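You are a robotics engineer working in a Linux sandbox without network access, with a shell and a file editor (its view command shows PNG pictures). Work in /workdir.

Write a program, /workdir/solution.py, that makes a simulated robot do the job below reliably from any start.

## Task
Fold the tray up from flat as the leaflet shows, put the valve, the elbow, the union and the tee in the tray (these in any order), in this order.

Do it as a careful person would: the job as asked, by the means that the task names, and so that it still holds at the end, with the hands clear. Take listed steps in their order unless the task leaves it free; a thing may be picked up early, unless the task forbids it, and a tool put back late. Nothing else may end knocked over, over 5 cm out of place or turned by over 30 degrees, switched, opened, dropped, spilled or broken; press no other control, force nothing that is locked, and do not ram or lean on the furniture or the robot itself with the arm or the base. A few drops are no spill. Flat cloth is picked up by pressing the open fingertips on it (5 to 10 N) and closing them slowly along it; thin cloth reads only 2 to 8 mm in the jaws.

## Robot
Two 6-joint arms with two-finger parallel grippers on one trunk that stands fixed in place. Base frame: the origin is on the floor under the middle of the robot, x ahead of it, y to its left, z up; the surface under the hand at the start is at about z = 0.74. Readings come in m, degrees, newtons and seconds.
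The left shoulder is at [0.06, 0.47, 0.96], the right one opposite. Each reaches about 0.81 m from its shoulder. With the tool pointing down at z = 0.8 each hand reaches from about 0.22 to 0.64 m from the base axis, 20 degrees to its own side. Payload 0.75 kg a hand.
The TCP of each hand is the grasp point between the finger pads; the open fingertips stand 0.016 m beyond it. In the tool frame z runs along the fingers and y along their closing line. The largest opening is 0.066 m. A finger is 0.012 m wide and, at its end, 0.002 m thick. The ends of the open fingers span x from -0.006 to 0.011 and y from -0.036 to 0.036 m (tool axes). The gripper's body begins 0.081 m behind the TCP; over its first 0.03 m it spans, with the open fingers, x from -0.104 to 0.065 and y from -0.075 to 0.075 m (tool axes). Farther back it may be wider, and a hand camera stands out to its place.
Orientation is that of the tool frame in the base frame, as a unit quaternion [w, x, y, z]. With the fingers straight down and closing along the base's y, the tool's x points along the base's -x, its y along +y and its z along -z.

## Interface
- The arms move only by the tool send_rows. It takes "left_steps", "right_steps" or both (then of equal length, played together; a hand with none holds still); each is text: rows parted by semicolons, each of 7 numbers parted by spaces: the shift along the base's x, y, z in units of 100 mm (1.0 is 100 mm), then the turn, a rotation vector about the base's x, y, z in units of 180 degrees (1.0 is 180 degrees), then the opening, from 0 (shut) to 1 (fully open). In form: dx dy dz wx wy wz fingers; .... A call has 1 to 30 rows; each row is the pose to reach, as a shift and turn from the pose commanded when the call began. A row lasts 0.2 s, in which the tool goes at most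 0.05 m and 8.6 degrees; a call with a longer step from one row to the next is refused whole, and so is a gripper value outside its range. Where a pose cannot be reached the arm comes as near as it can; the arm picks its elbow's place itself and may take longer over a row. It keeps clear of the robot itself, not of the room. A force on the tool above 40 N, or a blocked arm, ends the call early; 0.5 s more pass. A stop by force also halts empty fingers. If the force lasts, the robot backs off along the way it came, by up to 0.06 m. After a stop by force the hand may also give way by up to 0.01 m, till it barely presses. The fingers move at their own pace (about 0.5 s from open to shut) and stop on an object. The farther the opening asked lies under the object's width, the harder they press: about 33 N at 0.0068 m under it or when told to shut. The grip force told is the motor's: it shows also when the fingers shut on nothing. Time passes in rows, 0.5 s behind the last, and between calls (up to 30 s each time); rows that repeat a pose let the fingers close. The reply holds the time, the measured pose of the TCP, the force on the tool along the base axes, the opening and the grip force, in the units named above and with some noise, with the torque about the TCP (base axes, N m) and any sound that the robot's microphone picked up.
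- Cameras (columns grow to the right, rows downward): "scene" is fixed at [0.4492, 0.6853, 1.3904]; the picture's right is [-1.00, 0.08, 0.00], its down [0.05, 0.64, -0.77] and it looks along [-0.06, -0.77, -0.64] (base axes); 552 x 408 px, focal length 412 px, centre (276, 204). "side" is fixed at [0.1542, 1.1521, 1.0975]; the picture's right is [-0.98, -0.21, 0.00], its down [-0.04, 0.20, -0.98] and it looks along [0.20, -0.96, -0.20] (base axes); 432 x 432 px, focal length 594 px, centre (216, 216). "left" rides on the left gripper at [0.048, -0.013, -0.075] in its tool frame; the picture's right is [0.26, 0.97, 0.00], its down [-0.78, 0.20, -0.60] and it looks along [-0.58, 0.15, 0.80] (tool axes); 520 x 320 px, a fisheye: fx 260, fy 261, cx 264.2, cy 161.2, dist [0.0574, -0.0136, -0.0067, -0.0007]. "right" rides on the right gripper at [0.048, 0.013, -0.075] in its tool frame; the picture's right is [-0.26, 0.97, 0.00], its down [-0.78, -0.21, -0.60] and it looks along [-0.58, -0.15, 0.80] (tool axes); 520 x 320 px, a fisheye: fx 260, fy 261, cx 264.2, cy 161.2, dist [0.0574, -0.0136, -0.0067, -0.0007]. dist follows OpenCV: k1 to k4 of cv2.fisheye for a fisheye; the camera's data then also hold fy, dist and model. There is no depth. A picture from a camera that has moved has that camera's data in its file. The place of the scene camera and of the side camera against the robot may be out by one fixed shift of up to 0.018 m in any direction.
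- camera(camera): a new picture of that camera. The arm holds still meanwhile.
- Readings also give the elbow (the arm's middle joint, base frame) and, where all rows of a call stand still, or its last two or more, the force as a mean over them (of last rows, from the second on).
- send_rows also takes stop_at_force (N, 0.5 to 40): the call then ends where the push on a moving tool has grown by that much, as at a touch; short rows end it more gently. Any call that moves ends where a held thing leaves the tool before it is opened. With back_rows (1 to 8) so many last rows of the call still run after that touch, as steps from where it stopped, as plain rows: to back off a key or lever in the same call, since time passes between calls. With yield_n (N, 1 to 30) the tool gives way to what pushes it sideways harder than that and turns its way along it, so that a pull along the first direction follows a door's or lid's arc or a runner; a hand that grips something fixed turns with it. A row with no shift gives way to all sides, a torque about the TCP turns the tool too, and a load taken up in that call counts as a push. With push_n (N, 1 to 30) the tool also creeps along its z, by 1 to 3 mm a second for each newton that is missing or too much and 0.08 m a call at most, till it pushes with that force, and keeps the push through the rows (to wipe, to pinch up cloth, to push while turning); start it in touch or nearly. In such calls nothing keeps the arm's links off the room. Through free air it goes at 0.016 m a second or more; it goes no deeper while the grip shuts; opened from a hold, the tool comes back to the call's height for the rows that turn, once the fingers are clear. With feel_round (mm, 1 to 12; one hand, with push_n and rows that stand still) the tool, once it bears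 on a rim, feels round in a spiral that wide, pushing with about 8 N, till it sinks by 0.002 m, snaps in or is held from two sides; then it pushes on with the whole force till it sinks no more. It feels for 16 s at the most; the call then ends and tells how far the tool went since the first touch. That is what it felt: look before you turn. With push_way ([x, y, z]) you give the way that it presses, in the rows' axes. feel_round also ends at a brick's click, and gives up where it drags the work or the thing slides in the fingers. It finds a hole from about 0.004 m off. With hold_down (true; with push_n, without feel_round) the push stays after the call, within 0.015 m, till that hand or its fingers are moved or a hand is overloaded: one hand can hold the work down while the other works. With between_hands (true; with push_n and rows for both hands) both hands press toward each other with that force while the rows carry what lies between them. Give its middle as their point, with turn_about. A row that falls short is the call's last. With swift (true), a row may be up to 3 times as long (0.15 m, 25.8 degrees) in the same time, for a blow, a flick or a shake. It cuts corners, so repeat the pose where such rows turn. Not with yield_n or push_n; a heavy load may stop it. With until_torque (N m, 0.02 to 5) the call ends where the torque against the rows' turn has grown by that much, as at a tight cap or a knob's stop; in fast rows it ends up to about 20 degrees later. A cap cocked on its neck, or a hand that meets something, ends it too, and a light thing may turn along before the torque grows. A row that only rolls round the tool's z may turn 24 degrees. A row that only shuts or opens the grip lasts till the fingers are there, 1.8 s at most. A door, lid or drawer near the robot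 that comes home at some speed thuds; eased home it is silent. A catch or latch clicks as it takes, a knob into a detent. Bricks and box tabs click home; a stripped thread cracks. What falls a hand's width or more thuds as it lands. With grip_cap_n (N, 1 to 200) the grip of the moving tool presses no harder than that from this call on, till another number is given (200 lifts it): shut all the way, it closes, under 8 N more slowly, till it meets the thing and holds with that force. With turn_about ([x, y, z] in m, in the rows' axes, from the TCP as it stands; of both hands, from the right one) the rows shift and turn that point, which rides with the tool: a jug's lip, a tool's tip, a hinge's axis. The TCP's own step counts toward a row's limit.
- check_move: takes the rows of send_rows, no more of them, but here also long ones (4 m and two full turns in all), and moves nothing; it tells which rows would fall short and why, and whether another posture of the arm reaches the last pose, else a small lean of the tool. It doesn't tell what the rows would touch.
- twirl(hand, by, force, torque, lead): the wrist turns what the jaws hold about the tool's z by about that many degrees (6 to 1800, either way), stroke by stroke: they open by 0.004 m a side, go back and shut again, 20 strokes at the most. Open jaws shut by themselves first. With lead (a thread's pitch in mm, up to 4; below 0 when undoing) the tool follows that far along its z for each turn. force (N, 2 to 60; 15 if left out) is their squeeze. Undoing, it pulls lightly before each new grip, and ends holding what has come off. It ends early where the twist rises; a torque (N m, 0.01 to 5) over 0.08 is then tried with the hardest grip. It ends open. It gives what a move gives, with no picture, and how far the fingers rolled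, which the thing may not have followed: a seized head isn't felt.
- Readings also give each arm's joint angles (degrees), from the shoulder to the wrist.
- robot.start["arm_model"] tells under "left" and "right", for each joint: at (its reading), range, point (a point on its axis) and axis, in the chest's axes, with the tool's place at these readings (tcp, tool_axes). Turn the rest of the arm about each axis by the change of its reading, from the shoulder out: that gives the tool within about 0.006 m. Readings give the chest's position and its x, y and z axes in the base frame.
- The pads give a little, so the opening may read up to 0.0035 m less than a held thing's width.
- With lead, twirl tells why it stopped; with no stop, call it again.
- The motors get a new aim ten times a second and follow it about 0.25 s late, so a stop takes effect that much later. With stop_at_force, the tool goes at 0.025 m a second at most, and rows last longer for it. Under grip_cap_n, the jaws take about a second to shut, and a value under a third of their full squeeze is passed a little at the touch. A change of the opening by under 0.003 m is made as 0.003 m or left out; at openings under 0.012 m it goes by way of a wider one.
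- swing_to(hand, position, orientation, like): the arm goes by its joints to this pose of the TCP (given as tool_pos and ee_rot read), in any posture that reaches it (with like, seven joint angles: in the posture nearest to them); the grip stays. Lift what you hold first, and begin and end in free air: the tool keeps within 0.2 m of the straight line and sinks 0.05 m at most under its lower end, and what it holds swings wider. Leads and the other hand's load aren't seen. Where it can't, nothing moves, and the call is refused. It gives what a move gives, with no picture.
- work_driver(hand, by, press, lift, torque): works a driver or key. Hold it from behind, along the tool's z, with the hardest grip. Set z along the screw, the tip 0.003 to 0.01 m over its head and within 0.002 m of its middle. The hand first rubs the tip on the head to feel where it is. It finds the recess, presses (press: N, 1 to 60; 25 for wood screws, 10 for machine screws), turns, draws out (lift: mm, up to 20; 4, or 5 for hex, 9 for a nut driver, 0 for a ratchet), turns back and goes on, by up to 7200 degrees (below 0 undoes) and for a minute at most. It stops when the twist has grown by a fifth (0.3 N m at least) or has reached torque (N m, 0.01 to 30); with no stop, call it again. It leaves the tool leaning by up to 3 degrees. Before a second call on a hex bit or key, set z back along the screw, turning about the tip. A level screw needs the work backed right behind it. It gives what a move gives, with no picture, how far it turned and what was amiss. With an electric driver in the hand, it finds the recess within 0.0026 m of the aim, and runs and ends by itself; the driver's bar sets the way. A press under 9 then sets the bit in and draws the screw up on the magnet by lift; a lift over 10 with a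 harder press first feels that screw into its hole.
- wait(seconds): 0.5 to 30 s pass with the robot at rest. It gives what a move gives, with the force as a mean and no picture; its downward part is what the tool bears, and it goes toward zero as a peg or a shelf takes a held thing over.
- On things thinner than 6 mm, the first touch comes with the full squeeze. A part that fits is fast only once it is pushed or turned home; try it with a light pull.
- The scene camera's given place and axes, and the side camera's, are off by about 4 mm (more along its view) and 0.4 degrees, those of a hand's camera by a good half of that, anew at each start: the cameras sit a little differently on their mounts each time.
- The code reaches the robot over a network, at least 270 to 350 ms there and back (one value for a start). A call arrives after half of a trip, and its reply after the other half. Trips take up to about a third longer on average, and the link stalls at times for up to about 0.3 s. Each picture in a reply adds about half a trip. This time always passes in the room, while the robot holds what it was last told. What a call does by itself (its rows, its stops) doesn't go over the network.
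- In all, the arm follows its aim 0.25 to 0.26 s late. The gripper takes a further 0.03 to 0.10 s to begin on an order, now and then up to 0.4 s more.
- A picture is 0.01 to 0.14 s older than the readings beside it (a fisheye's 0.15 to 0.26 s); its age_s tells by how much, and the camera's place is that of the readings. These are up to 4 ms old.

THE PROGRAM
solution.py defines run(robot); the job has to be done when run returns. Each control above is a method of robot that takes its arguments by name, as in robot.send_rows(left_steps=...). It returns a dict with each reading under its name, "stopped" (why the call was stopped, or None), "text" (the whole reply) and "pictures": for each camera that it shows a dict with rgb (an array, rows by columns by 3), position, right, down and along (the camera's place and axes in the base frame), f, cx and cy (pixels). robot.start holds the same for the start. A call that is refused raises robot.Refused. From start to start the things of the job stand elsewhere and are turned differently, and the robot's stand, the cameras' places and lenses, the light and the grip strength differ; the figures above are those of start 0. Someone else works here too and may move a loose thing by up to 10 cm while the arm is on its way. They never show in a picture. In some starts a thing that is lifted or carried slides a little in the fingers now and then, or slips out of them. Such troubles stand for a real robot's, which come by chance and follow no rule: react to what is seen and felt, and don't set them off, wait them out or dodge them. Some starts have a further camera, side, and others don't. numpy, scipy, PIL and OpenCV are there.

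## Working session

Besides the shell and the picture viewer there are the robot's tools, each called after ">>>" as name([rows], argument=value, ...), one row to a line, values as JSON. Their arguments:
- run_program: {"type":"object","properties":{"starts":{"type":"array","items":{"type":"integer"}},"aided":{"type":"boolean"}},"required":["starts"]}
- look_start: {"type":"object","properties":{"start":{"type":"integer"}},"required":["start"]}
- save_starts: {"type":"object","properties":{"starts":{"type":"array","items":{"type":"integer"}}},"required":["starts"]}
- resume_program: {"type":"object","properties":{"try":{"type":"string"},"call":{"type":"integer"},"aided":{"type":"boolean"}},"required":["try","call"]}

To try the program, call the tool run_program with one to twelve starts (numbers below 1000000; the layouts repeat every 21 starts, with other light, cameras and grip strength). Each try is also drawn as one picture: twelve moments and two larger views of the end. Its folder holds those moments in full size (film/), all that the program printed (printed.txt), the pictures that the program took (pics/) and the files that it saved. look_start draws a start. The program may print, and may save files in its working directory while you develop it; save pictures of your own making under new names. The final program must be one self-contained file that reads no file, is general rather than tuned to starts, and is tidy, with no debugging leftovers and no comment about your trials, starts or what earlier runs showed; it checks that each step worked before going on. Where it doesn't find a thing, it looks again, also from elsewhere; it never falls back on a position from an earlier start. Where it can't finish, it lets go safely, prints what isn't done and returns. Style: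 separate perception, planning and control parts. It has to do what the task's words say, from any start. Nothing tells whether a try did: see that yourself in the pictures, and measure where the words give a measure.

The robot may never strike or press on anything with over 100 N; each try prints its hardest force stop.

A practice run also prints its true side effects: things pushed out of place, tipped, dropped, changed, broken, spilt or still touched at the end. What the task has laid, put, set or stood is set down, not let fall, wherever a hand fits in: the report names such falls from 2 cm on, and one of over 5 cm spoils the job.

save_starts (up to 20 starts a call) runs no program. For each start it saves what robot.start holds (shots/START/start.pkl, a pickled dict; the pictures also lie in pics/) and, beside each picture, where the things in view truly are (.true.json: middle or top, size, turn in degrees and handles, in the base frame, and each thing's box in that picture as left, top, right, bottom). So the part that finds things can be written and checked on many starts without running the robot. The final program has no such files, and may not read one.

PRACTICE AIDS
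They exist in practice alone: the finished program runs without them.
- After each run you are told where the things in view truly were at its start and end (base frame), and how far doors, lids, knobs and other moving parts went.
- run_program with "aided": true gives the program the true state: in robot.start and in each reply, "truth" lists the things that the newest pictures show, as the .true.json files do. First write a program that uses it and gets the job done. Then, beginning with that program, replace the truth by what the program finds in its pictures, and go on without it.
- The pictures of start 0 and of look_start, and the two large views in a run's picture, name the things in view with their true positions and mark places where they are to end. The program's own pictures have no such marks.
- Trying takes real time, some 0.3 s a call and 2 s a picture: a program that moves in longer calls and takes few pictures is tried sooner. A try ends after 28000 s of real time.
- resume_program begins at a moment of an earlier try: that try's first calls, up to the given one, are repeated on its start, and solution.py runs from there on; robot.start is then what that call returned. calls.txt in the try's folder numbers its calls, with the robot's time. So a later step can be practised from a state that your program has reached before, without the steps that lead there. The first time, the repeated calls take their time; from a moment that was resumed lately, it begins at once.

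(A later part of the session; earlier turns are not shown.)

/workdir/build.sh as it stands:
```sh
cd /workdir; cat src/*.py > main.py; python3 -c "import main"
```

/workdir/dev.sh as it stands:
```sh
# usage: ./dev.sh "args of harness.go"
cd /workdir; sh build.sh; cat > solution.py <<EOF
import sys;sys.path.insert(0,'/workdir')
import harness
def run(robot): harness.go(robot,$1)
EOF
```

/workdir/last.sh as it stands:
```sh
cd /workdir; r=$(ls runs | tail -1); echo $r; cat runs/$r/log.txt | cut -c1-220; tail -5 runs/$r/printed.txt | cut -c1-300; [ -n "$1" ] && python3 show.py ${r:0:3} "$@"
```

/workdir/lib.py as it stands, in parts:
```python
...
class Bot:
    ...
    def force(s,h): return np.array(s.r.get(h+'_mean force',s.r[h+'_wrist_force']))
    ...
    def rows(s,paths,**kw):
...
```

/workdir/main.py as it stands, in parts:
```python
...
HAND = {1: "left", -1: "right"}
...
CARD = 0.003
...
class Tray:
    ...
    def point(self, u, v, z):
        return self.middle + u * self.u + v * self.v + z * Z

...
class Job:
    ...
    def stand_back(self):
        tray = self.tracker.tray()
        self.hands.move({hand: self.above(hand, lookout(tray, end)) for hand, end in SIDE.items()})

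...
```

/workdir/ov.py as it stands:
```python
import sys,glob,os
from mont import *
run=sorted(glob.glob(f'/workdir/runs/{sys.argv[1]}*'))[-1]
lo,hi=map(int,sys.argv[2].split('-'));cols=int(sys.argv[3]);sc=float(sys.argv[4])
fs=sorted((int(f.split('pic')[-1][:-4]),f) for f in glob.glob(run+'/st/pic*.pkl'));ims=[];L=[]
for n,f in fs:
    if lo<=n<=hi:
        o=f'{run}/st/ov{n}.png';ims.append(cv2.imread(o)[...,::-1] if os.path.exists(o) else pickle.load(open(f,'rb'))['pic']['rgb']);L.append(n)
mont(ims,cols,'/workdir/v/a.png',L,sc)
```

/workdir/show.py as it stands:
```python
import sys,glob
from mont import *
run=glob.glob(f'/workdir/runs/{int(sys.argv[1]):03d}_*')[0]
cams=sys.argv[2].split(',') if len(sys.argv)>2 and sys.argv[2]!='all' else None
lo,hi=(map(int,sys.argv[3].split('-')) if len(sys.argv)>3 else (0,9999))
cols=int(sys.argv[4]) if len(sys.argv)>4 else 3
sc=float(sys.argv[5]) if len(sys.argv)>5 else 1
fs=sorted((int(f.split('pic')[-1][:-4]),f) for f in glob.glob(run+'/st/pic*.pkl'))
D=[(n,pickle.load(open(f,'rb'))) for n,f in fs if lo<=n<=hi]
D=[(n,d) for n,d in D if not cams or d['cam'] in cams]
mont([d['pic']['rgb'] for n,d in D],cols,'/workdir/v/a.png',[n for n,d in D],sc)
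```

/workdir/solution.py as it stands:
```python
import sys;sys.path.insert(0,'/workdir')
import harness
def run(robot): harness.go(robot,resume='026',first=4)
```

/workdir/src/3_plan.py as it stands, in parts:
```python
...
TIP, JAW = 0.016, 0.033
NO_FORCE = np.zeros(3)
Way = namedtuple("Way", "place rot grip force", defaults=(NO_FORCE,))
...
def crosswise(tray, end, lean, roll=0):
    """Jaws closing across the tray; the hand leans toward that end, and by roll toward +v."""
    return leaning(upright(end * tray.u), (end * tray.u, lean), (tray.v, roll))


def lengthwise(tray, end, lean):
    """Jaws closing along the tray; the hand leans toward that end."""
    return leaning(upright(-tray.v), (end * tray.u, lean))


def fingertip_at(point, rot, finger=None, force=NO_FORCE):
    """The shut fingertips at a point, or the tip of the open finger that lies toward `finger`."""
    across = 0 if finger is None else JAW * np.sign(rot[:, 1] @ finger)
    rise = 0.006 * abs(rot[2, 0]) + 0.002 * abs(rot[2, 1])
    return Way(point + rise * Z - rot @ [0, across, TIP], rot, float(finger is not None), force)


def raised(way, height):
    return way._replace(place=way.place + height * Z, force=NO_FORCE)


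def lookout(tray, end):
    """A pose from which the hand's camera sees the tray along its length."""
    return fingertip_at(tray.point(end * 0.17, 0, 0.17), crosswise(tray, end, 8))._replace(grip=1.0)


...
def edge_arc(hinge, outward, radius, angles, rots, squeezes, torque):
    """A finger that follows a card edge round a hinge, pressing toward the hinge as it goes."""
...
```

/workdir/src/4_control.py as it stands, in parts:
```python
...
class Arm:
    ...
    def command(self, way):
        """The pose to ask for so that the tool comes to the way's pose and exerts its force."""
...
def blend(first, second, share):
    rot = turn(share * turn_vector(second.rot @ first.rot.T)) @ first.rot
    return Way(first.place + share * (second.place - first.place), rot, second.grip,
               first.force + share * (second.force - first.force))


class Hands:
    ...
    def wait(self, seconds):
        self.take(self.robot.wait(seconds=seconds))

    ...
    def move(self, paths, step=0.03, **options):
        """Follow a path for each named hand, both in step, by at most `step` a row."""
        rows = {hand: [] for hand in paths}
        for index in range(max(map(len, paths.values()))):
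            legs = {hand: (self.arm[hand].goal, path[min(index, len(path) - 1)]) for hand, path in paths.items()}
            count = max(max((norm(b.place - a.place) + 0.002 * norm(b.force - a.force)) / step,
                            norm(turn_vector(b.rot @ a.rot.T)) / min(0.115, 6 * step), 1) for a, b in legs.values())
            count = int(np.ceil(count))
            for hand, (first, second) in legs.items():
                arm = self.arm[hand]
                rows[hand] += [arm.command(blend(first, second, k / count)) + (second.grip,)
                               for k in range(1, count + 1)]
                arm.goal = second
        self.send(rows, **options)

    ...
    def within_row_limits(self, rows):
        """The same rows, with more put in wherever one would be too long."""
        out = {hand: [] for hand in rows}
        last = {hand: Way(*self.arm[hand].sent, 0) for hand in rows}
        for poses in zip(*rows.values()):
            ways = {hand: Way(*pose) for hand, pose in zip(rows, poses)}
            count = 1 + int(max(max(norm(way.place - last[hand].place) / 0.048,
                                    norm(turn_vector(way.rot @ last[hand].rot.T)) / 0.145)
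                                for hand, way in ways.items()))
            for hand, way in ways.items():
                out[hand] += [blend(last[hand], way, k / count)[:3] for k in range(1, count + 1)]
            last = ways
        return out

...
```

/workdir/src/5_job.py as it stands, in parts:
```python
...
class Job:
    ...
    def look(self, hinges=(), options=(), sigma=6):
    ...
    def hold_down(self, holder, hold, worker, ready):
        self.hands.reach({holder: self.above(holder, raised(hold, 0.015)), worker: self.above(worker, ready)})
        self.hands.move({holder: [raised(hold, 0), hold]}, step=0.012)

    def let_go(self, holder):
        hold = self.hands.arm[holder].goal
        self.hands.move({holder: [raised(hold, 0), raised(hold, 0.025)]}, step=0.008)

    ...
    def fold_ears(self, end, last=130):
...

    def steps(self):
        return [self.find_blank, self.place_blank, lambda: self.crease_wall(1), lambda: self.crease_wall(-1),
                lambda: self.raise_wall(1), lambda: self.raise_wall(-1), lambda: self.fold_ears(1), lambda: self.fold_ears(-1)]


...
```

```bash
cd /workdir && ./last.sh
```

```text
028_start0
== step 4 at call 41 t=91.8
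[42] r e=[1 0 1]/0.8 l e=[ 2  1 -1]/0.4 (415 6 12.1) W 21 15 E 0 0? 0 0 L 1 0 -0? R 1 0 -0
[43] r e=[1 1 2]/1.1 F=[-1  1 28] (415 6 12.1) W 21 15 E 0 0? 0 0 L 1 0 -0? R 1 0 -0
[44] l e=[ 1 -2 -4]/0.5 F=[-4  8 -2] (415 6 12.1) W 51 15 E 0 0? 0 0 L 1 0 -0? R 1 0 -0
[45] l e=[ 5  5 -4]/0.4 F=[-4  7  0] (413 6 12.7) W 131 15 E 0 0 -0 0 L 0 0 -0? R 0 0 -0?
[47] l e=[3 0 1]/0.2 (413 6 12.7) W 78 15 E -0 0? -0 0 L 0 0 -0? R 0 0 0
[48] r e=[1 0 0]/0.7 (413 6 12.7) W 78 15 E -0 0? -0 0 L 0 0 -0? R 0 0 0
[49] l e=[ 3 -1 -1]/0.4 r e=[4 0 1]/1.5 (413 6 13.0) W 78? 15? E -0 0 -0 0 L 0 0 -0 R 0 0 0
[51] FIT False 118 204 (416 5 11.7) W 15 12 E 1 1 1 0 L -0 0 0 R -0 0 0 
      true (413 6 13.0) W 78? 15? E -0 0 -0 0 L 0 0 -0 R 0 0 0
[51] FIT True 214 212 (415 6 12.6) W 79 13 E -0 1 -0 1 L -0 0 0 R -0 0 0 
      true (413 6 13.0) W 78? 15? E -0 0 -0 0 L 0 0 -0 R 0 0 0
== step 5 at call 51 t=130.4
[52] l e=[ 1  0 -1]/0.3 r e=[0 0 1]/0.5 (413 6 12.7) W 78 15 E -0 0 -0 0 L 0 0 -0? R 0 0 0?
[53] l e=[1 1 1]/0.3 F=[-1  2 30] (413 6 12.7) W 78 15 E -0 0 -0 0 L 0 0 -0 R 0 0? 0?
[54] r e=[ 2 -2 -1]/0.3 F=[ -2 -10   0] (414 6 12.8) W 78 44 E -0 0 -0 0 L 0 0 -0? R 0 0 0?
[55] r e=[ 1 -1 -2]/0.3 F=[-2 -7  4] (414 6 12.8) W 78 134 E -0 -0 -0 0 L 0 0 -0? R -0 0 0?
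[57] r e=[0 1 1]/0.5 (414 6 12.8) W 78 80 E -0 -1 -0 -1 L 0 0 -0? R -0 0 0?
[58] l e=[ 3  0 -5]/0.6 (414 6 12.8) W 78 80 E -0 -1 -0 -1 L 0 0 -0? R 0 0 0?
[59] l e=[ 2  0 -1]/0.5 r e=[4 0 1]/1.0 (414 6 13.0) W 78? 80? E -0 -1 -0 -1 L 0 0 -0 R 0 0 -0
[61] FIT True 166 213 (416 5 12.9) W 79 13 E -0 1 -0 1 L -0 0 0 R -0 0 0 
      true (414 6 13.0) W 78? 80? E -0 -1 -0 -1 L 0 0 -0 R 0 0 -0
[61] FIT True 237 235 (416 5 12.9) W 79 81 E -1 -1 -0 -1 L 0 0 0 R -0 0 0 
      true (414 6 13.0) W 78? 80? E -0 -1 -0 -1 L 0 0 -0 R 0 0 -0
== step 6 at call 61 t=170.5
[62] r e=[2 1 3]/1.0 l e=[ 4 -1 -1]/0.5 (414 6 12.8) W 78 80 E -0 -1? -0 -1 L 0 0 -0 R 0 0 -0?
[63] r e=[-1 -1 -1]/0.4 l e=[-1  1  1]/0.4 (414 6 12.8) W 78 80 E -0 -1? -0 -1 L 0 0 -0 R 0 0 -0?
[64] r e=[0 0 3]/0.5 F=[-2  0 22] (414 6 12.8) W 78 80 E -0 -1? -0 -1 L 0 0 -0 R 0 0 -0?
[65] l e=[-3 -1 -2]/0.6 F=[-1  4 -3] (414 6 12.8) W 91 80 E 40 -1 -0 -1 L 0 0 -0 R 0 0? -0?
[66] l e=[0 3 1]/0.8 F=[ 4 -2  2] (414 6 12.8) W 86 80 E 138 -1 -0 -1 L 0 0 -0 R 0 0? -0?
[68] l e=[-1  0 -1]/0.2 (414 6 12.8) W 78 80 E 80 -1 -0 -1 L 0 0 -0 R 0 0? -0?
[69] l e=[ 1 -3  1]/0.7 (414 6 12.8) W 78 80 E 80? -1 -0 -1 L 0 0 -0 R 0 0 -0?
[70] l e=[-2  2  0]/0.5 (414 6 12.8) W 78 80 E 80? -1 -0 -1 L 0 0 -0 R 0 0 -0?
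[71] l e=[-2  2 -1]/0.1 F=[ 3 -3  0] (414 6 12.8) W 78 93 E 80 32 -0 -1 L 0 0 -0 R 0 0? -0?
[72] l e=[-2 -3 -1]/0.2 F=[3 1 1] (414 6 12.8) W 78 80 E 80 141 -0 -1 L 0 0 -0 R 0 0? -0?
[74] l e=[-1  3 -2]/0.3 (414 6 12.8) W 78 75 E 80 80 -0 -1 L 0 0 -0 R 0 0? -0?
[75] r e=[-1  0 -2]/0.3 (415 7 12.8) W 78 75 E 80 80 -0 -1 L 0 0 -0 R 0 0? -0?
[76] l e=[0 4 1]/0.4 r e=[ 0 -2 -1]/0.5 (415 7 13.0) W 78? 75? E 80 80 -0 -1 L 0 0 -0 R 0 0 -0
[78] FIT True 184 234 (415 6 12.8) W 79 78 E -0 -1 -1 -2 L -0 -0 -0 R -0 0 0 
      true (415 7 13.0) W 78? 75? E 80 80 -0 -1 L 0 0 -0 R 0 0 -0
[78] FIT True 235 236 (416 6 12.9) W 79 77 E 88 89 -1 -2 L 0 -1 -1 R -0 0 0 
      true (415 7 13.0) W 78? 75? E 80 80 -0 -1 L 0 0 -0 R 0 0 -0
== step 7 at call 78 t=214.0
[79] l e=[-2  1 -3]/0.5 r e=[3 0 2]/0.6 (415 7 12.8) W 78 75 E 80 80 -0 -1? L 0 0 -0? R 0 0 -0
[80] l e=[ 1  0 -4]/0.7 r e=[ 1 -2 -4]/0.3 (415 7 12.8) W 78 75 E 80 80 -0 -1? L 0 0 -0? R 0 0 -0
[81] l e=[0 1 1]/0.1 r e=[1 2 8]/0.3 (415 7 12.8) W 78 75 E 80 80 -0 -1? L 0 0 -0? R 0 0 -0
[82] r e=[ 1 -2 -7]/0.2 (415 7 12.8) W 78 75 E 80 80 -0 -1? L 0 0 -0? R 0 0 -0
[83] l e=[0 0 1]/0.9 F=[-4  3 14] (414 6 13.3) W 78 76 E 80 80 -0 -1? L 0 0 -0? R 0 0 -0
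[84] r e=[ 3 -5 -5]/0.4 F=[ 1  6 -2] (414 6 13.3) W 92 76 E 80 80 42 -1 L 0 0? -0? R 0 0 -0
[85] r e=[-6  1 -1]/0.5 F=[-3 -5  2] (414 6 13.3) W 86 76 E 80 80 135 -1 L 0 0? -0? R 0 0 -0
[87] r e=[-1 -3 -2]/0.3 (414 6 13.3) W 78 76 E 80 80 78 -1 L 0 0? -0? R 0 0 -0
[88] r e=[-5 -6 -3]/0.4 F=[0 1 1] (414 6 13.3) W 78 76 E 80 80 78? -1 L 0 0 -0? R 0 0 -0
[89] r e=[-1 -2 -3]/0.3 (414 7 13.3) W 78 76 E 80 80 78? -1 L 0 0 -0? R 0 0 -0
[90] r e=[0 1 1]/0.2 (414 7 13.3) W 78 76 E 80 80 78? -1 L 0 0 -0? R 0 0 -0
[91] r e=[ 4 -2  3]/0.4 F=[-1 -4  0] (414 7 13.3) W 78 76 E 80 80 78 45 L 0 0? -0? R 0 0 -0
[92] r e=[ 2 -2  2]/0.5 F=[-3 -3  0] (414 7 13.3) W 78 76 E 80 80 78 139 L 0 0? -0? R 0 0 -0
[94] r e=[1 0 1]/0.2 (414 7 13.3) W 78 76 E 80 80 78 81 L 0 0? -0? R 0 0 -0
[95] l e=[0 0 0]/0.3 (414 6 13.3) W 78 76 E 80 80 78 81 L 0 0? -0? R 0 0 -0
[96] l e=[0 1 2]/0.3 r e=[ 1 -1  2]/0.3 (414 6 13.0) W 78? 76? E 80 80 78 81 L 0 0 -0 R 0 0 -0
[98] FIT True 181 230 (415 6 13.3) W 79 77 E 86 88 -1 -2 L 1 -1 -1 R -0 0 0 
      true (414 6 13.0) W 78? 76? E 80 80 78 81 L 0 0 -0 R 0 0 -0
[98] FIT True 232 232 (415 6 13.2) W 79 77 E 85 87 87 89 L 2 -2 -1 R 0 -1 -0 
      true (414 6 13.0) W 78? 76? E 80 80 78 81 L 0 0 -0 R 0 0 -0
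== step 8 at call 98 t=261.1
```

```bash
cd /workdir && python3 ov.py 028 97-98 2 1.6
```

```text
(no output)
```

View /workdir/v/a.png

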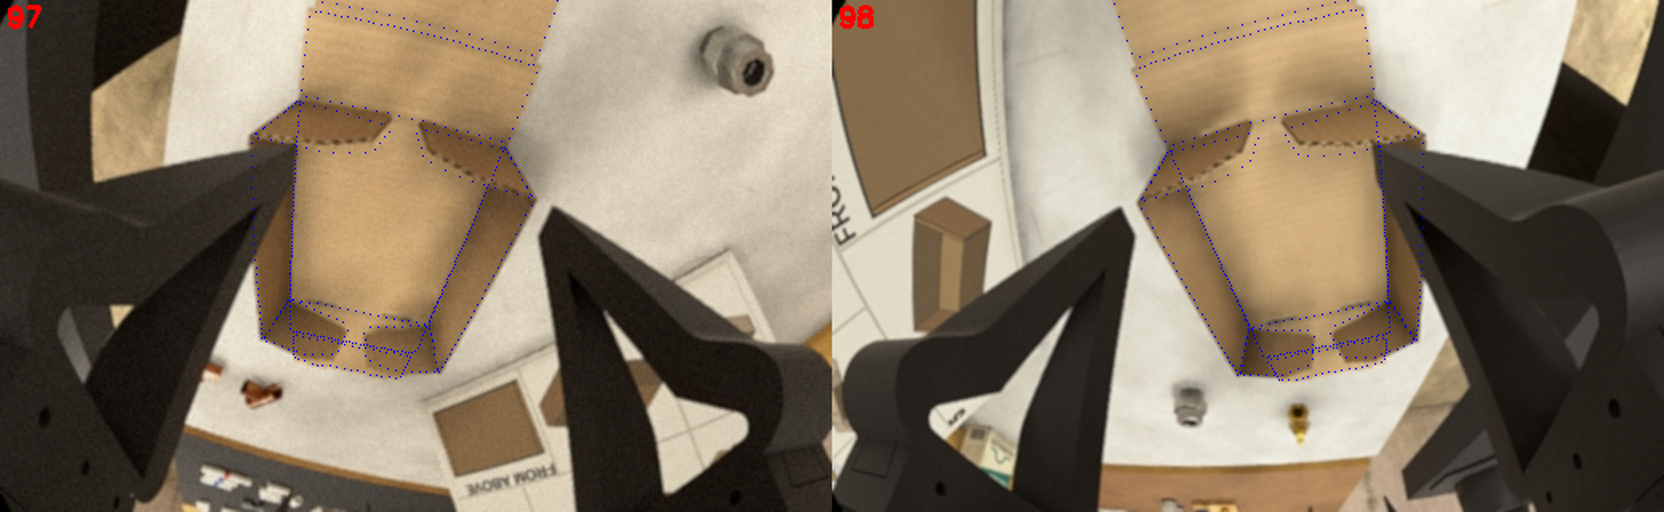

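```bash
cd /workdir
python3 - <<'EOF'
p='/workdir/src/5_job.py';s=open(p).read()
b=s.index('    def steps')
s=s[:b]+'''    def raise_flap(self, end):
        tray = self.tracker.tray()
        worker, holder, outward = HAND[end], HAND[-end], end * tray.u
        hold = fingertip_at(tray.point(-end * 0.04, 0, CARD), lengthwise(tray, -end, 20), force=-18 * Z)
        rot = lengthwise(tray, end, 22)
        angles = np.arange(0, 36, 5)
        path = edge_arc(tray.point(end * 0.17, 0, 0), outward, 0.06, angles, [rot] * len(angles), 6 - angles / 10, 0.05)
        beside = path[0]._replace(place=path[0].place + 0.008 * outward, force=-3 * Z)
        self.hold_down(holder, hold, worker, raised(beside, 0.015))
        self.hands.move({worker: [raised(beside, 0), beside, path[0]._replace(force=path[0].force - 3 * Z)]}, step=0.008)
        self.hands.move({worker: path}, step=0.006)

        def at(u, z, push):
            return fingertip_at(tray.point(end * u, 0, z), rot, outward, -push * outward)
        self.hands.move({worker: [at(0.19, 0.038, 2)]}, step=0.008)
        self.hands.move({worker: [at(0.15, 0.042, 2)]}, step=0.012)
        self.hands.move({worker: [at(0.111, 0.048, 4)]}, step=0.012)
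        self.hands.wait(3)
        self.hands.move({worker: [at(0.19, 0.07, 0), at(0.2, 0.13, 0)]})
        self.let_go(holder)
        self.look([("outer", end), ("top", end), ("inner", end)], [[a, b, b] for a in range(0, 91, 10) for b in range(0, 41, 8)])

    def roll_flap(self, end):
        tray = self.tracker.tray()
        worker, holder, outward = HAND[end], HAND[-end], end * tray.u
        hold = fingertip_at(tray.point(-end * 0.04, 0, CARD), lengthwise(tray, -end, 20), force=-18 * Z)

        def at(u, z, lean, grip=1.0, force=(0, 0)):
            return fingertip_at(tray.point(end * u, 0, z), lengthwise(tray, end, lean), -outward, force[0] * outward + force[1] * Z, grip)
        self.hold_down(holder, hold, worker, at(0.205, 0.14, 15))
        self.hands.move({worker: [at(0.205, 0.075, 15), at(0.13, 0.09, 15, force=(-2, 0))]})
        self.hands.move({worker: [at(0.10, 0.093, 10, force=(-3, 0))]}, step=0.012)
        self.hands.move({worker: [at(0.082, 0.083, 5, force=(-3, -2)), at(0.072, 0.063, 3, force=(0, -5))]}, step=0.012)
        self.hands.move({worker: [at(0.070, 0.046, 3, force=(2, -5))]}, step=0.008)
        self.hands.move({worker: [at(0.070, 0.044, 3, 0.7, (1, -5)), at(0.074, 0.030, 3, 0.6, (1, -4))]}, step=0.004)
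        self.hands.move({worker: [at(0.088, 0.020, 2, 0.37, (0, -2))]}, step=0.004)
        self.hands.move({worker: [at(0.105, 0.018, 0, 0.0)] * 4}, step=0.006)
        self.hands.wait(1)
        print("opening", self.hands.arm[worker].opening)
        self.hands.move({worker: [at(0.085, 0.018, 0, 0.6)] * 3 + [at(0.085, 0.09, 0, 0.6)]})
        self.let_go(holder)
        self.look([("outer", end), ("top", end), ("inner", end)], [[90, 90, 90]] + [[a, b, b] for a in range(30, 91, 10) for b in range(0, 71, 10)])

'''+s[b:]
s=s.replace("lambda: self.fold_ears(-1)]","lambda: self.fold_ears(-1),\n                lambda: self.raise_flap(1), lambda: self.roll_flap(1), lambda: self.raise_flap(-1), lambda: self.roll_flap(-1)]")
open(p,'w').write(s)
p='/workdir/src/3_plan.py';s=open(p).read()
a=s.index('def fingertip_at');b=s.index('def raised')
s=s[:a]+'''def fingertip_at(point, rot, finger=None, force=NO_FORCE, grip=1.0):
    """The shut fingertips at a point, or the tip of the open finger that lies toward `finger`."""
    grip = 0.0 if finger is None else grip
    across = grip and grip * JAW * np.sign(rot[:, 1] @ finger)
    rise = 0.006 * abs(rot[2, 0]) + 0.002 * abs(rot[2, 1])
    return Way(point + rise * Z - rot @ [0, across, TIP], rot, grip, force)


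'''+s[b:]
open(p,'w').write(s)
p='/workdir/src/4_control.py';s=open(p).read()
s=s.replace('''    return Way(first.place + share * (second.place - first.place), rot, second.grip,
               first.force + share * (second.force - first.force))''','''    place, grip, force = (a + share * (b - a) for a, b in (
        (first.place, second.place), (first.grip, second.grip), (first.force, second.force)))
    return Way(place, rot, grip, force)''')
s=s.replace('''                rows[hand] += [arm.command(blend(first, second, k / count)) + (second.grip,)
                               for k in range(1, count + 1)]''','''                ways = [blend(first, second, k / count) for k in range(1, count + 1)]
                rows[hand] += [arm.command(way) + (way.grip,) for way in ways]''')
s=s.replace('''[blend(last[hand], way, k / count)[:3] for k in range(1, count + 1)]''','''[blend(last[hand], way, k / count)[:2] + (way.grip,) for k in range(1, count + 1)]''')
open(p,'w').write(s)
EOF
sh dev.sh "resume='028',first=8"
```

```text
(no output)
```

>>> resume_program(try="028_start0", call=98, aided=true)

```text
start 0: the program ran to its end; ended at 280 s after 7 calls; force stops 1, the hardest at 48 N; side effects: van tray is still touched; picture: runs/029_start0/film.png
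truly, at the start (base frame, m): tray middle [0.347, -0.01, 0.741], turned 78.0 degrees; valve middle [0.398, 0.339, 0.763], turned 95.0 degrees; tray inside top [0.344, -0.009, 0.743], turned 78.0 degrees; elbow middle [0.296, -0.331, 0.752], turned -92.0 degrees; union middle [0.54, 0.269, 0.761], turned 174.0 degrees; tee middle [0.375, -0.342, 0.752], turned 66.0 degrees; tray right outer wall middle [0.375, 0.125, 0.741], turned to 0.0 degrees (shut 90.0, open 0.0); tray right wall top middle [0.382, 0.156, 0.741], turned to 0.0 degrees (shut 90.0, open 0.0); tray right back ear middle [0.278, 0.144, 0.741], turned to 0.0 degrees (shut 90.0, open 0.0); tray right inner wall middle [0.388, 0.188, 0.741], turned to 0.0 degrees (shut 90.0, open 0.0); tray back wall middle [0.249, 0.01, 0.741], turned to -0.0 degrees (shut 90.0, open 0.0); tray right front ear middle [0.472, 0.104, 0.741], turned to 0.0 degrees (shut 90.0, open 0.0); tray front wall middle [0.446, -0.03, 0.741], turned to 0.0 degrees (shut 90.0, open 0.0); tray left outer wall middle [0.32, -0.145, 0.741], turned to 0.0 degrees (shut 90.0, open 0.0); tray left wall top middle [0.313, -0.176, 0.741], turned to 0.0 degrees (shut 90.0, open 0.0); tray left inner wall middle [0.307, -0.208, 0.741], turned to 0.0 degrees (shut 90.0, open 0.0)
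truly, at the end (base frame, m): tray middle [0.428, -0.012, 0.741], turned 101.0 degrees; valve middle [0.398, 0.339, 0.763], turned 95.0 degrees; tray inside top [0.424, -0.013, 0.743], turned 101.0 degrees; elbow middle [0.296, -0.331, 0.752], turned -92.0 degrees; union middle [0.54, 0.269, 0.761], turned 174.0 degrees; tee middle [0.375, -0.342, 0.752], turned 66.0 degrees; tray right inner wall middle [0.391, 0.181, 0.759], turned to 31.8 degrees (shut 90.0, open 0.0); tray right wall top middle [0.396, 0.155, 0.742], turned to 3.6 degrees (shut 90.0, open 0.0); tray right outer wall middle [0.402, 0.123, 0.742], turned to 0.0 degrees (shut 90.0, open 0.0); tray front wall middle [0.505, 0.003, 0.77], turned to 77.6 degrees (shut 90.0, open 0.0); tray back wall middle [0.351, -0.027, 0.77], turned to 76.2 degrees (shut 90.0, open 0.0); tray left back ear middle [0.403, -0.129, 0.776], turned to 80.4 degrees (shut 90.0, open 0.0); tray left front ear middle [0.495, -0.113, 0.775], turned to 77.6 degrees (shut 90.0, open 0.0); tray right front ear middle [0.453, 0.106, 0.775], turned to 79.4 degrees (shut 90.0, open 0.0); tray right back ear middle [0.361, 0.088, 0.776], turned to 79.6 degrees (shut 90.0, open 0.0); tray left outer wall middle [0.454, -0.147, 0.742], turned to 0.3 degrees (shut 90.0, open 0.0)
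truly, parts that move: tray right outer wall turns from 90 (shut) to 0 (open) degrees: 0 at the start, -0.1 to 4.1 on the way, 0 at the end; tray right wall top turns from 90 (shut) to 0 (open) degrees: 0 at the start, 0 to 14.1 on the way, 3.6 at the end; tray right back ear turns from 90 (shut) to 0 (open) degrees: 0 at the start, -2 to 140.8 on the way, 79.6 at the end; tray right inner wall turns from 90 (shut) to 0 (open) degrees: 0 at the start, 0 to 31.9 on the way, 31.8 at the end; tray back wall turns from 90 (shut) to 0 (open) degrees: -0 at the start, -0 to 135.4 on the way, 76.2 at the end; tray right front ear turns from 90 (shut) to 0 (open) degrees: 0 at the start, 0 to 137.7 on the way, 79.4 at the end; tray front wall turns from 90 (shut) to 0 (open) degrees: 0 at the start, 0 to 132.5 on the way, 77.6 at the end; tray left outer wall turns from 90 (shut) to 0 (open) degrees: 0 at the start, 0 to 0.6 on the way, 0.3 at the end
```

```bash
cd /workdir && ./last.sh
```

```text
029_start0
== step 8 at call 98 t=262.0
[99] r e=[1 0 3]/0.4 l e=[3 2 1]/0.3 (414 6 13.3) W 78 76 E 80 80 78 81 L 0 0 -0 R 0 0? -0?
[100] r e=[ 1 -1  1]/0.3 l e=[-1  2  0]/0.2 (414 6 13.3) W 78 76 E 80 80 78 81 L 0 0 -0 R 0 0? -0?
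[101] r e=[2 1 3]/0.5 F=[ 0  2 24] (414 7 13.3) W 78 76 E 80 80 78 81 L 0 0 -0 R 0 0? -0?
[102] l e=[0 2 2]/0.2 F=[12 -3 10] (414 7 13.3) W 78 76 E 80 80 78 81 L 0 0 -0 R 0 0? -0?
[103] l e=[ 4  2 -2]/0.7 F=[ 8 -1  1] (414 6 13.3) W 78 76 E 80 80 78 81 L 4 11 11 R 0 0? -0?
[104] l e=[21 10 -5]/2.3 F=[28 -5 14] (419 -1 12.7) W 78 76 E 80 80 78 81 L -0 14 19 R 0 0? -0?
   !! 105 stops so far: 1, the hardest at 48 N
   !! 105 stopped in row 4 (left hand): the force on the tool passed its limit at 48 N (the readings are from after the stop); the commanded pose is now the measured one
[105] l e=[0 0 0]/0.0 (428 -12 11.0) W 78 76 E 79 80 78 80 L 0 4 32 R 0 0? -0?
Traceback (most recent call last):
  File "/workdir/harness.py", line 76, in go
    step()
    ~~~~^^
  File "/workdir/main.py", line 874, in <lambda>
    lambda: self.raise_flap(1), lambda: self.roll_flap(1), lambda: self.raise_flap(-1), lambda: self.roll_flap(-1)]
            ~~~~~~~~~~~~~~~^^^
  File "/workdir/main.py", line 843, in raise_flap
    self.hands.move({worker: [at(0.15, 0.042, 2)]}, step=0.012)
    ~~~~~~~~~~~~~~~^^^^^^^^^^^^^^^^^^^^^^^^^^^^^^^^^^^^^^^^^^^^
  File "/workdir/harness.py", line 52, in move2
    try: move(self,paths,*a,**kw)
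         ~~~~^^^^^^^^^^^^^^^^^^^^
  File "/workdir/main.py", line 650, in move
    self.send(rows, **options)
    ~~~~~~~~~^^^^^^^^^^^^^^^^^
  File "/workdir/main.py", line 667, in send
    raise Trouble(f"a move ended early: {reply['stopped'] or 'out of reach'}")
main.Trouble: a move ended early: stopped in row 4 (left hand): the force on the tool passed its limit at 48 N (the readings are from after the stop); the commanded pose is now the measured one
```

```bash
cd /workdir
python3 - <<'EOF'
p='/workdir/src/5_job.py';s=open(p).read()
a=s.index('    def raise_flap');b=s.index('    def roll_flap')
s=s[:a]+'''    def crease_flap(self, end):
        tray = self.tracker.tray()
        worker, holder, outward = HAND[end], HAND[-end], end * tray.u
        hold = fingertip_at(tray.point(-end * 0.04, 0, CARD), lengthwise(tray, -end, 20), force=-18 * Z)
        angles = np.arange(0, 71, 5)
        rots = [lengthwise(tray, end, 22 + 0.1 * angle) for angle in angles]
        path = edge_arc(tray.point(end * 0.171, 0, 0.001), outward, 0.059, angles, rots, [7] * len(angles), 0.1)
        beside = path[0]._replace(place=path[0].place + 0.008 * outward, force=-3 * Z)
        self.hold_down(holder, hold, worker, raised(beside, 0.015))
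        self.hands.move({worker: [raised(beside, 0), beside, path[0]._replace(force=path[0].force - 3 * Z)]}, step=0.008)
        self.hands.move({worker: path[:8]}, step=0.006)
        self.hands.move({worker: path[8:12]}, step=0.006)
        self.hands.move({worker: path[12:]}, step=0.006)
        self.hands.wait(3)
        self.hands.move({worker: [raised(path[-1], 0.03)]}, step=0.012)
        self.let_go(holder)
        self.look([("outer", end), ("top", end), ("inner", end)], [[a, b, b] for a in (0, 10) for b in range(0, 25, 4)])

    def raise_flap(self, end):
        tray = self.tracker.tray()
        worker, holder, outward = HAND[end], HAND[-end], end * tray.u
        hold = fingertip_at(tray.point(-end * 0.04, 0, CARD), lengthwise(tray, -end, 20), force=-18 * Z)
        rot = lengthwise(tray, end, 28)
        first = sum(tray.angle[part, end] for part in ("outer", "top", "inner"))
        hinge, path = tray.point(end * 0.171, 0, 0.002), []
        depth = min(0.016, 0.059 * sin(first) - 0.002)
        for angle in np.linspace(first, 66, 6):
            radial = outward * cos(angle) + Z * sin(angle)
            pad = -Z * cos(24) - outward * sin(24)
            path.append(fingertip_at(hinge + 0.059 * radial + depth * pad - 0.002 * Z, rot, outward, -4 * radial))
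        beside = fingertip_at(tray.point(end * 0.24, 0, 0.002), rot, outward)
        self.hold_down(holder, hold, worker, raised(beside, 0.015))
        self.hands.move({worker: [beside] + path[:3]}, step=0.008)
        self.hands.move({worker: path[3:]}, step=0.008)

        def at(u, z, push):
            return fingertip_at(tray.point(end * u, 0, z), rot, outward, -push * outward)
        self.hands.move({worker: [at(0.15, 0.042, 2)]}, step=0.012)
        self.hands.move({worker: [at(0.111, 0.048, 4)]}, step=0.012)
        self.hands.wait(3)
        self.hands.move({worker: [at(0.19, 0.07, 0), at(0.2, 0.13, 0)]})
        self.let_go(holder)
        self.look([("outer", end), ("top", end), ("inner", end)], [[a, b, b] for a in range(0, 91, 10) for b in range(0, 41, 8)])

'''+s[b:]
s=s.replace("lambda: self.raise_flap(1), lambda: self.roll_flap(1), lambda: self.raise_flap(-1)","lambda: self.crease_flap(1), lambda: self.raise_flap(1), lambda: self.roll_flap(1), lambda: self.crease_flap(-1), lambda: self.raise_flap(-1)")
open(p,'w').write(s)
p='/workdir/src/3_plan.py';s=open(p).read()
s=s.replace("tray.point(end * 0.17, 0, 0.17), crosswise(tray, end, 8)","tray.point(end * 0.20, 0, 0.17), crosswise(tray, end, 0)")
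open(p,'w').write(s)
EOF
sh dev.sh "resume='028',first=8"
```

```text
(no output)
```

>>> resume_program(try="028_start0", call=98, aided=true)

```text
start 0: the program ran to its end; ended at 451 s after 80 calls; force stops 0; side effects: none; picture: runs/030_start0/film.png
truly, at the start (base frame, m): tray middle [0.347, -0.01, 0.741], turned 78.0 degrees; valve middle [0.398, 0.339, 0.763], turned 95.0 degrees; tray inside top [0.344, -0.009, 0.743], turned 78.0 degrees; elbow middle [0.296, -0.331, 0.752], turned -92.0 degrees; union middle [0.54, 0.269, 0.761], turned 174.0 degrees; tee middle [0.375, -0.342, 0.752], turned 66.0 degrees; tray right outer wall middle [0.375, 0.125, 0.741], turned to 0.0 degrees (shut 90.0, open 0.0); tray right wall top middle [0.382, 0.156, 0.741], turned to 0.0 degrees (shut 90.0, open 0.0); tray right back ear middle [0.278, 0.144, 0.741], turned to 0.0 degrees (shut 90.0, open 0.0); tray right inner wall middle [0.388, 0.188, 0.741], turned to 0.0 degrees (shut 90.0, open 0.0); tray back wall middle [0.249, 0.01, 0.741], turned to -0.0 degrees (shut 90.0, open 0.0); tray right front ear middle [0.472, 0.104, 0.741], turned to 0.0 degrees (shut 90.0, open 0.0); tray front wall middle [0.446, -0.03, 0.741], turned to 0.0 degrees (shut 90.0, open 0.0); tray left outer wall middle [0.32, -0.145, 0.741], turned to 0.0 degrees (shut 90.0, open 0.0); tray left wall top middle [0.313, -0.176, 0.741], turned to 0.0 degrees (shut 90.0, open 0.0); tray left inner wall middle [0.307, -0.208, 0.741], turned to 0.0 degrees (shut 90.0, open 0.0)
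truly, at the end (base frame, m): tray middle [0.42, 0.006, 0.741], turned 104.0 degrees; valve middle [0.398, 0.339, 0.763], turned 95.0 degrees; tray inside top [0.416, 0.005, 0.743], turned 104.0 degrees; elbow middle [0.296, -0.331, 0.752], turned -92.0 degrees; union middle [0.54, 0.269, 0.761], turned 174.0 degrees; tee middle [0.375, -0.342, 0.752], turned 66.0 degrees; tray left front ear middle [0.495, -0.091, 0.778], turned to 78.1 degrees (shut 90.0, open 0.0); tray left back ear middle [0.401, -0.112, 0.775], turned to 80.2 degrees (shut 90.0, open 0.0); tray right back ear middle [0.346, 0.108, 0.775], turned to 69.4 degrees (shut 90.0, open 0.0); tray right front ear middle [0.442, 0.125, 0.778], turned to 79.6 degrees (shut 90.0, open 0.0); tray left inner wall middle [0.467, -0.19, 0.742], turned to 0.6 degrees (shut 90.0, open 0.0); tray right inner wall middle [0.373, 0.202, 0.742], turned to -0.1 degrees (shut 90.0, open 0.0); tray left wall top middle [0.46, -0.159, 0.742], turned to 0.4 degrees (shut 90.0, open 0.0); tray right wall top middle [0.38, 0.171, 0.742], turned to -0.2 degrees (shut 90.0, open 0.0); tray left outer wall middle [0.452, -0.128, 0.742], turned to 0.0 degrees (shut 90.0, open 0.0); tray right outer wall middle [0.388, 0.14, 0.742], turned to 0.3 degrees (shut 90.0, open 0.0)
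truly, parts that move: tray right outer wall turns from 90 (shut) to 0 (open) degrees: 0 at the start, 0 to 0.4 on the way, 0.3 at the end; tray right wall top turns from 90 (shut) to 0 (open) degrees: 0 at the start, -0.2 to 0.1 on the way, -0.2 at the end; tray right back ear turns from 90 (shut) to 0 (open) degrees: 0 at the start, 0 to 86.1 on the way, 69.4 at the end; tray right inner wall turns from 90 (shut) to 0 (open) degrees: 0 at the start, -0.1 to 0 on the way, -0.1 at the end; tray back wall turns from 90 (shut) to 0 (open) degrees: -0 at the start, -0 to 79.1 on the way, 77.6 at the end; tray right front ear turns from 90 (shut) to 0 (open) degrees: 0 at the start, 0 to 91 on the way, 79.6 at the end; tray front wall turns from 90 (shut) to 0 (open) degrees: 0 at the start, 0 to 77.7 on the way, 72.3 at the end; tray left outer wall turns from 90 (shut) to 0 (open) degrees: 0 at the start, 0 to 6.2 on the way, 0 at the end
```

```bash
cd /workdir && ./last.sh
```

```text
030_start0
== step 8 at call 98 t=262.0
[99] r e=[1 0 3]/0.4 l e=[2 2 1]/0.4 (414 6 13.3) W 78 76 E 80 80 78 81 L 0 0 -0 R 0 0? -0?
[100] r e=[ 0 -1  1]/0.3 l e=[-1  0  1]/0.1 (414 6 13.3) W 78 76 E 80 80 78 81 L 0 0 -0 R 0 0? -0?
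[101] r e=[1 0 3]/0.5 F=[-1  1 30] (414 7 13.3) W 78 76 E 80 80 78 81 L 0 0 -0 R 0 0? -0?
[102] l e=[ 0 -2  0]/0.4 F=[11 -1  4] (414 7 13.3) W 78 76 E 80 80 78 81 L 0 0 -0 R 0 0? -0?
[103] l e=[-10  -4   3]/0.9 F=[ 0  0 -2] (414 7 13.3) W 78 76 E 80 80 78 81 L 0 -0 -0 R 0 0? -0?
[104] l e=[-7 -6  0]/0.6 F=[ 0  1 -1] (414 7 13.3) W 78 76 E 80 80 78 81 L 0 -0 -0 R 0 0? -0?
[105] l e=[-3 -6 -4]/0.8 F=[ 1 -1  1] (414 7 13.3) W 78 76 E 80 80 78 81 L 0 -0 -0 R 0 0? -0?
[107] l e=[0 1 3]/0.5 (414 7 13.3) W 78 76 E 80 80 78 81 L 0 -0 -0 R 0 0? -0?
[108] r e=[ 0 -1 -4]/0.7 (414 7 13.3) W 78 76 E 80 80 78 81 L 0 -0 -0 R 0 0? -0?
[109] l e=[0 1 4]/0.6 r e=[-1  1  0]/0.3 (414 7 13.0) W 78? 76? E 80 80 78 81 L 0 -0 -0 R 0 0 -0
[111] FIT True 247 245 (416 6 13.3) W 79 77 E 84 87 85 88 L 2 -3 -2 R 1 -1 -1 
      true (414 7 13.0) W 78? 76? E 80 80 78 81 L 0 -0 -0 R 0 0 -0
[111] FIT True 247 245 (416 6 13.3) W 79 77 E 84 86 83 88 L 2 -2 -2 R 1 -2 -1 
      true (414 7 13.0) W 78? 76? E 80 80 78 81 L 0 -0 -0 R 0 0 -0
== step 9 at call 111 t=292.8
[112] r e=[0 0 0]/0.3 l e=[ 0  0 -1]/0.2 (414 7 13.3) W 78 76 E 80 80 78 81 L 0 -0 -0 R 0 0? -0?
[113] r e=[-1 -1  3]/0.3 F=[-3 -2 28] (414 7 13.3) W 78 76 E 80 80 78 81 L 0 -0 -0 R 0 0? -0?
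[114] l e=[-5 -2  2]/0.7 F=[ 0  0 -2] (414 7 13.3) W 78 76 E 80 80 78 81 L 0 -0 -0 R 0 0? -0?
[115] l e=[-1 -3 -1]/0.3 F=[ 3 -1  1] (414 7 13.3) W 78 76 E 80 80 78 81 L 0 -0 -0 R 0 0? -0?
[116] l e=[-5 -2  3]/0.4 F=[ 2 -2  2] (414 7 13.3) W 78 76 E 80 80 78 81 L 0 -0 -0 R 0 0? -0?
[117] l e=[-7 -5  5]/0.7 F=[ 2 -1  0] (414 7 13.3) W 78 76 E 80 80 78 81 L 0 -0 -0? R 0 0 -0?
[119] l e=[-2  0  3]/0.4 (414 7 13.3) W 78 76 E 80 75 78 81 L 0? -0 -0? R 0 0 -0
[120] r e=[-1 -1 -4]/0.6 (415 8 13.3) W 78 76 E 80 75 78 81 L 0? -0 -0? R 0 0 -0
[121] l e=[-1  0  0]/0.2 r e=[0 1 0]/0.2 (415 8 13.0) W 78? 76? E 80 75 78 81 L 0 -0 -0 R 0 0 -0
[123] FIT True 247 247 (417 7 13.4) W 79 77 E 83 86 82 87 L 2 -3 -2 R 1 -2 -1 
      true (415 8 13.0) W 78? 76? E 80 75 78 81 L 0 -0 -0 R 0 0 -0
[123] FIT True 247 247 (417 7 13.4) W 79 77 E 83 85 82 87 L 2 -3 -2 R 2 -3 -1 
      true (415 8 13.0) W 78? 76? E 80 75 78 81 L 0 -0 -0 R 0 0 -0
== step 10 at call 123 t=322.9
[124] r e=[ 0 -1  0]/0.3 l e=[-1  0  4]/0.4 (415 8 13.3) W 78 76 E 80 75? 78 81 L 0? -0 -0 R 0 0 -0
[125] l e=[-1  0 -2]/0.2 (415 8 13.3) W 78 76 E 80 75? 78 81 L 0? -0 -0 R 0 0 -0
[126] r e=[ 0 -2  3]/0.3 F=[-3 -2 27] (416 9 13.3) W 78 76 E 80 75? 78 81 L 0? -0 -0 R 0 0 -0
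[127] l e=[-4 -3  1]/0.3 F=[ 2 -1  0] (416 9 13.3) W 78 76 E 80 75 78 81 L 0 -0 -0 R 0 0? -0?
[128] l e=[-5 -2  2]/1.0 F=[ 3 -1 -1] (416 9 13.3) W 78 76 E 80 75 78 81 L 0 -0 -0 R 0 0? -0?
[129] l e=[ 3 -2 -8]/1.1 F=[ 3 -1  0] (416 9 13.3) W 78 76 E 80 75 78 81 L 0 -0 -0 R 0 0? -0?
[130] l e=[  7   1 -11]/1.6 F=[ 0 -1  1] (416 9 13.3) W 78 76 E 80 75 78 81 L 0 -0 -0 R 0 0? -0?
[131] l e=[ 5  2 -7]/0.8 F=[0 1 2] (416 9 13.3) W 78 79 E 80 75 78 81 L 0 -0 -0 R 0 0? -0?
[132] l e=[ 2  4 -2]/0.7 F=[2 1 3] (416 9 13.3) W 77 79 E 82 77 78 81 L 0 -0 -0 R 0 0? -0?
[133] l e=[1 4 1]/0.7 (416 9 13.3) W 74 77 E 91 86 78 81 L 0 -0 -0 R 0 0? -0?
opening 0.0
[135] l e=[ 0  2 -1]/0.4 (416 9 13.3) W 74 76 E 80 69 78 81 L 0 -0 -0? R 0 0 -0?
[136] r e=[-1 -1 -2]/0.4 (417 10 13.3) W 74 76 E 80 69 78 81 L 0 -0 -0? R 0 0 -0?
[137] l e=[0 0 0]/0.4 r e=[ 1  1 -1]/0.5 (417 10 14.0) W 74? 76? E 80 69 78 81 L 0 -0 -0 R 0 0 -0
[139] FIT True 247 247 (419 10 13.5) W 77 77 E 82 85 80 87 L 2 -3 -2 R 2 -3 -1 
      true (417 10 14.0) W 74? 76? E 80 69 78 81 L 0 -0 -0 R 0 0 -0
[139] FIT True 249 248 (418 10 13.5) W 76 77 E 82 84 79 87 L 7 -8 -6 R 2 -3 -1 
      true (417 10 14.0) W 74? 76? E 80 69 78 81 L 0 -0 -0 R 0 0 -0
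== step 11 at call 139 t=356.6
[140] l e=[ 1 -1 -3]/0.3 r e=[2 0 0]/0.5 (417 10 13.3) W 74 76 E 80 69 78 81 L 0 -0? -0? R 0 0 -0
[141] l e=[ 1 -1  1]/0.2 F=[ 4 -1 32] (417 10 13.3) W 74 76 E 80 69 78 81 L 0 -0? -0? R 0 0 -0
[142] r e=[-4  1  3]/1.1 F=[-11  -8  13] (417 10 13.3) W 74 76 E 80 69 78 81 L 0 -0? -0? R 0 0 -0
[143] r e=[ 19 -10  -4]/2.2 F=[ 1  2 -2] (417 10 13.3) W 74 76 E 80 69 78 81 L 0 -0? -0? R 0 -0 0
[144] r e=[15 -9 -6]/1.8 F=[-1  0 -2] (417 10 13.3) W 74 76 E 80 69 78 81 L 0 -0? -0? R 0 -0 0
[145] r e=[10 -9 -9]/1.7 F=[ 0 -1 -1] (417 10 13.3) W 74 76 E 80 69 78 81 L 0 -0? -0? R 0 -0 0
[147] r e=[1 0 0]/0.4 (417 10 13.3) W 74 76 E 80 69 78 81 L 0 -0? -0? R 0 -0 0
[148] l e=[ 1 -1 -3]/0.6 (418 9 13.3) W 74 76 E 80 69 78 81 L 0 -0? -0? R 0 -0 0
[149] l e=[0 1 0]/0.3 r e=[-2  1  0]/0.5 (418 9 14.0) W 74? 76? E 80 69 78 81 L 0 -0 -0 R 0 -0 0
[151] FIT True 248 247 (419 9 13.6) W 76 77 E 81 83 79 86 L 6 -7 -5 R 2 -4 -1 
      true (418 9 14.0) W 74? 76? E 80 69 78 81 L 0 -0 -0 R 0 -0 0
[151] FIT True 248 247 (419 9 13.6) W 76 77 E 81 83 78 86 L 6 -7 -4 R 1 -2 -1 
      true (418 9 14.0) W 74? 76? E 80 69 78 81 L 0 -0 -0 R 0 -0 0
== step 12 at call 151 t=387.4
[152] l e=[-1 -1 -1]/0.2 r e=[ 1 -1  0]/0.3 (418 9 13.3) W 74 76 E 80 69 78 81 L 0 -0? -0? R 0 -0 0
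[153] l e=[ 0 -2  1]/0.2 F=[ 3 -2 31] (419 8 13.3) W 74 76 E 80 69 78 81 L 0 -0? -0? R 0 -0 0
[154] r e=[-3  1 -2]/0.3 F=[-4  1 -1] (419 8 13.3) W 74 76 E 80 69 78 81 L 0 -0? -0? R 6 5 4
[155] r e=[ 3 -5 -4]/1.4 F=[ 0  0 -2] (419 8 13.3) W 74 76 E 80 69 78 81 L 0 -0? -0? R 0 0 1
[156] r e=[ 6 -2  2]/0.5 F=[-1 -3  0] (419 8 13.3) W 74 76 E 80 69 78 81 L 0 -0? -0? R 0 0 1
[157] r e=[13 -7  2]/1.3 F=[-1 -3  0] (419 8 13.3) W 74 76 E 80 69 78 81 L 0 -0 -0? R 0 0 1?
[159] r e=[1 0 0]/0.2 (419 8 13.3) W 74 76 E 80 69 78 75 L 0 -0 -0 R 0? 0 1?
[160] l e=[-1 -2 -3]/0.3 (419 7 13.3) W 74 76 E 80 69 78 75 L 0 -0 -0? R 0? 0 1
[161] l e=[0 0 1]/0.5 r e=[-3  1 -1]/0.3 (419 7 14.0) W 74? 76? E 80 69 78 75 L 0 -0 -0 R 0 0 1
[163] FIT True 250 250 (420 7 13.5) W 76 77 E 81 82 77 86 L 5 -8 -4 R 2 -2 -1 
      true (419 7 14.0) W 74? 76? E 80 69 78 75 L 0 -0 -0 R 0 0 1
[163] FIT True 250 251 (420 7 13.5) W 76 77 E 81 82 77 85 L 5 -8 -3 R 1 -2 -1 
      true (419 7 14.0) W 74? 76? E 80 69 78 75 L 0 -0 -0 R 0 0 1
== step 13 at call 163 t=417.5
[164] l e=[ 0 -2 -2]/0.2 r e=[0 0 0]/0.2 (419 7 13.3) W 74 76 E 80 69 78? 75 L 0 -0 -0 R 0? 0 1
[165] l e=[ 1 -2  2]/0.1 F=[ 4 -1 29] (419 6 13.3) W 74 76 E 80 69 78? 75 L 0 -0 -0 R 0? 0 1
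[166] r e=[ 7 -3  1]/0.9 F=[-1 -4  0] (419 6 13.3) W 74 76 E 80 69 78 75 L 0 -0? -0? R 0 0 1
[167] r e=[ 9 -4  2]/1.1 F=[-2 -4  0] (420 6 13.3) W 74 76 E 80 69 78 75 L 0 -0 -0? R 0 0 1?
[168] r e=[-4 -2 -8]/1.1 F=[-2 -5  0] (420 6 13.3) W 74 76 E 80 69 78 75 L 0 -0? -0? R 0 0 1
[169] r e=[-9 -1 -9]/1.6 F=[0 2 2] (420 6 13.3) W 74 76 E 80 69 78 75 L 0 -0? -0? R 0 0 1
[170] r e=[-7  0 -7]/1.1 F=[-1  0  1] (420 6 13.3) W 74 77 E 80 69 78 74 L 0 -0? -0? R 0 0 1
[171] r e=[-3  2  0]/0.5 F=[-2 -1 11] (420 6 13.3) W 74 79 E 80 69 78 77 L 0 -0? -0? R 0 0 1
[172] r e=[-1  2  3]/0.4 (420 6 13.3) W 72 78 E 80 69 89 87 L 0 -0? -0? R 0 0 1
opening 0.0
[174] r e=[-2  0 -2]/0.4 (420 6 13.3) W 72 78 E 80 69 78 80 L 0 -0 -0? R -0 0 1?
[175] l e=[-1 -1 -2]/0.2 (420 6 13.3) W 72 78 E 80 69 78 80 L 0 -0 -0? R 0 0 1?
[176] l e=[1 1 0]/0.4 r e=[-2  0  0]/0.6 (420 6 14.0) W 72? 78? E 80 69 78 80 L 0 -0 -0 R 0 0 1
[178] FIT True 252 253 (422 6 13.5) W 74 78 E 80 81 77 85 L 5 -8 -3 R 2 -2 -1 
      true (420 6 14.0) W 72? 78? E 80 69 78 80 L 0 -0 -0 R 0 0 1
[178] FIT True 254 253 (421 6 13.5) W 74 78 E 80 80 76 85 L 5 -8 -3 R 6 -7 -5 
      true (420 6 14.0) W 72? 78? E 80 69 78 80 L 0 -0 -0 R 0 0 1
== step 14 at call 178 t=449.9
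```

```bash
cd /workdir && cat > exp.py <<'EOF'
from main import *
def f(job,P):
  H=job.hands;tray=job.tracker.tray()
  for end in (1,-1):
    worker, holder, outward = HAND[end], HAND[-end], end * tray.u
    hold = fingertip_at(tray.point(-end * 0.04, 0, CARD), lengthwise(tray, -end, 20), force=-20 * Z)
    angles = np.r_[0,2,5,np.arange(10, 71, 10)]
    rots = [lengthwise(tray, end, 22 + 0.1 * angle) for angle in angles]
    path = edge_arc(tray.point(end * 0.171, 0, 0.0), outward, 0.059, angles, rots, 13-angles/14, 0.05)
    beside = path[0]._replace(place=path[0].place + 0.008 * outward, force=-2 * Z)
    job.hold_down(holder, hold, worker, raised(beside, 0.015))
    H.move({worker: [raised(beside, 0), beside]}, step=0.008)
    H.move({worker: [path[0]._replace(force=path[0].force - 3 * Z)]}, step=0.008)
    for w in path: H.move({worker: [w]}, step=0.004)
    H.wait(3)
    H.move({worker: [raised(path[-1], 0.03)]}, step=0.012)
    job.let_go(holder)
    job.stand_back()
EOF
sh dev.sh "resume='028',first=8,last=7,extra=__import__('exp').f"
```

```text
(no output)
```

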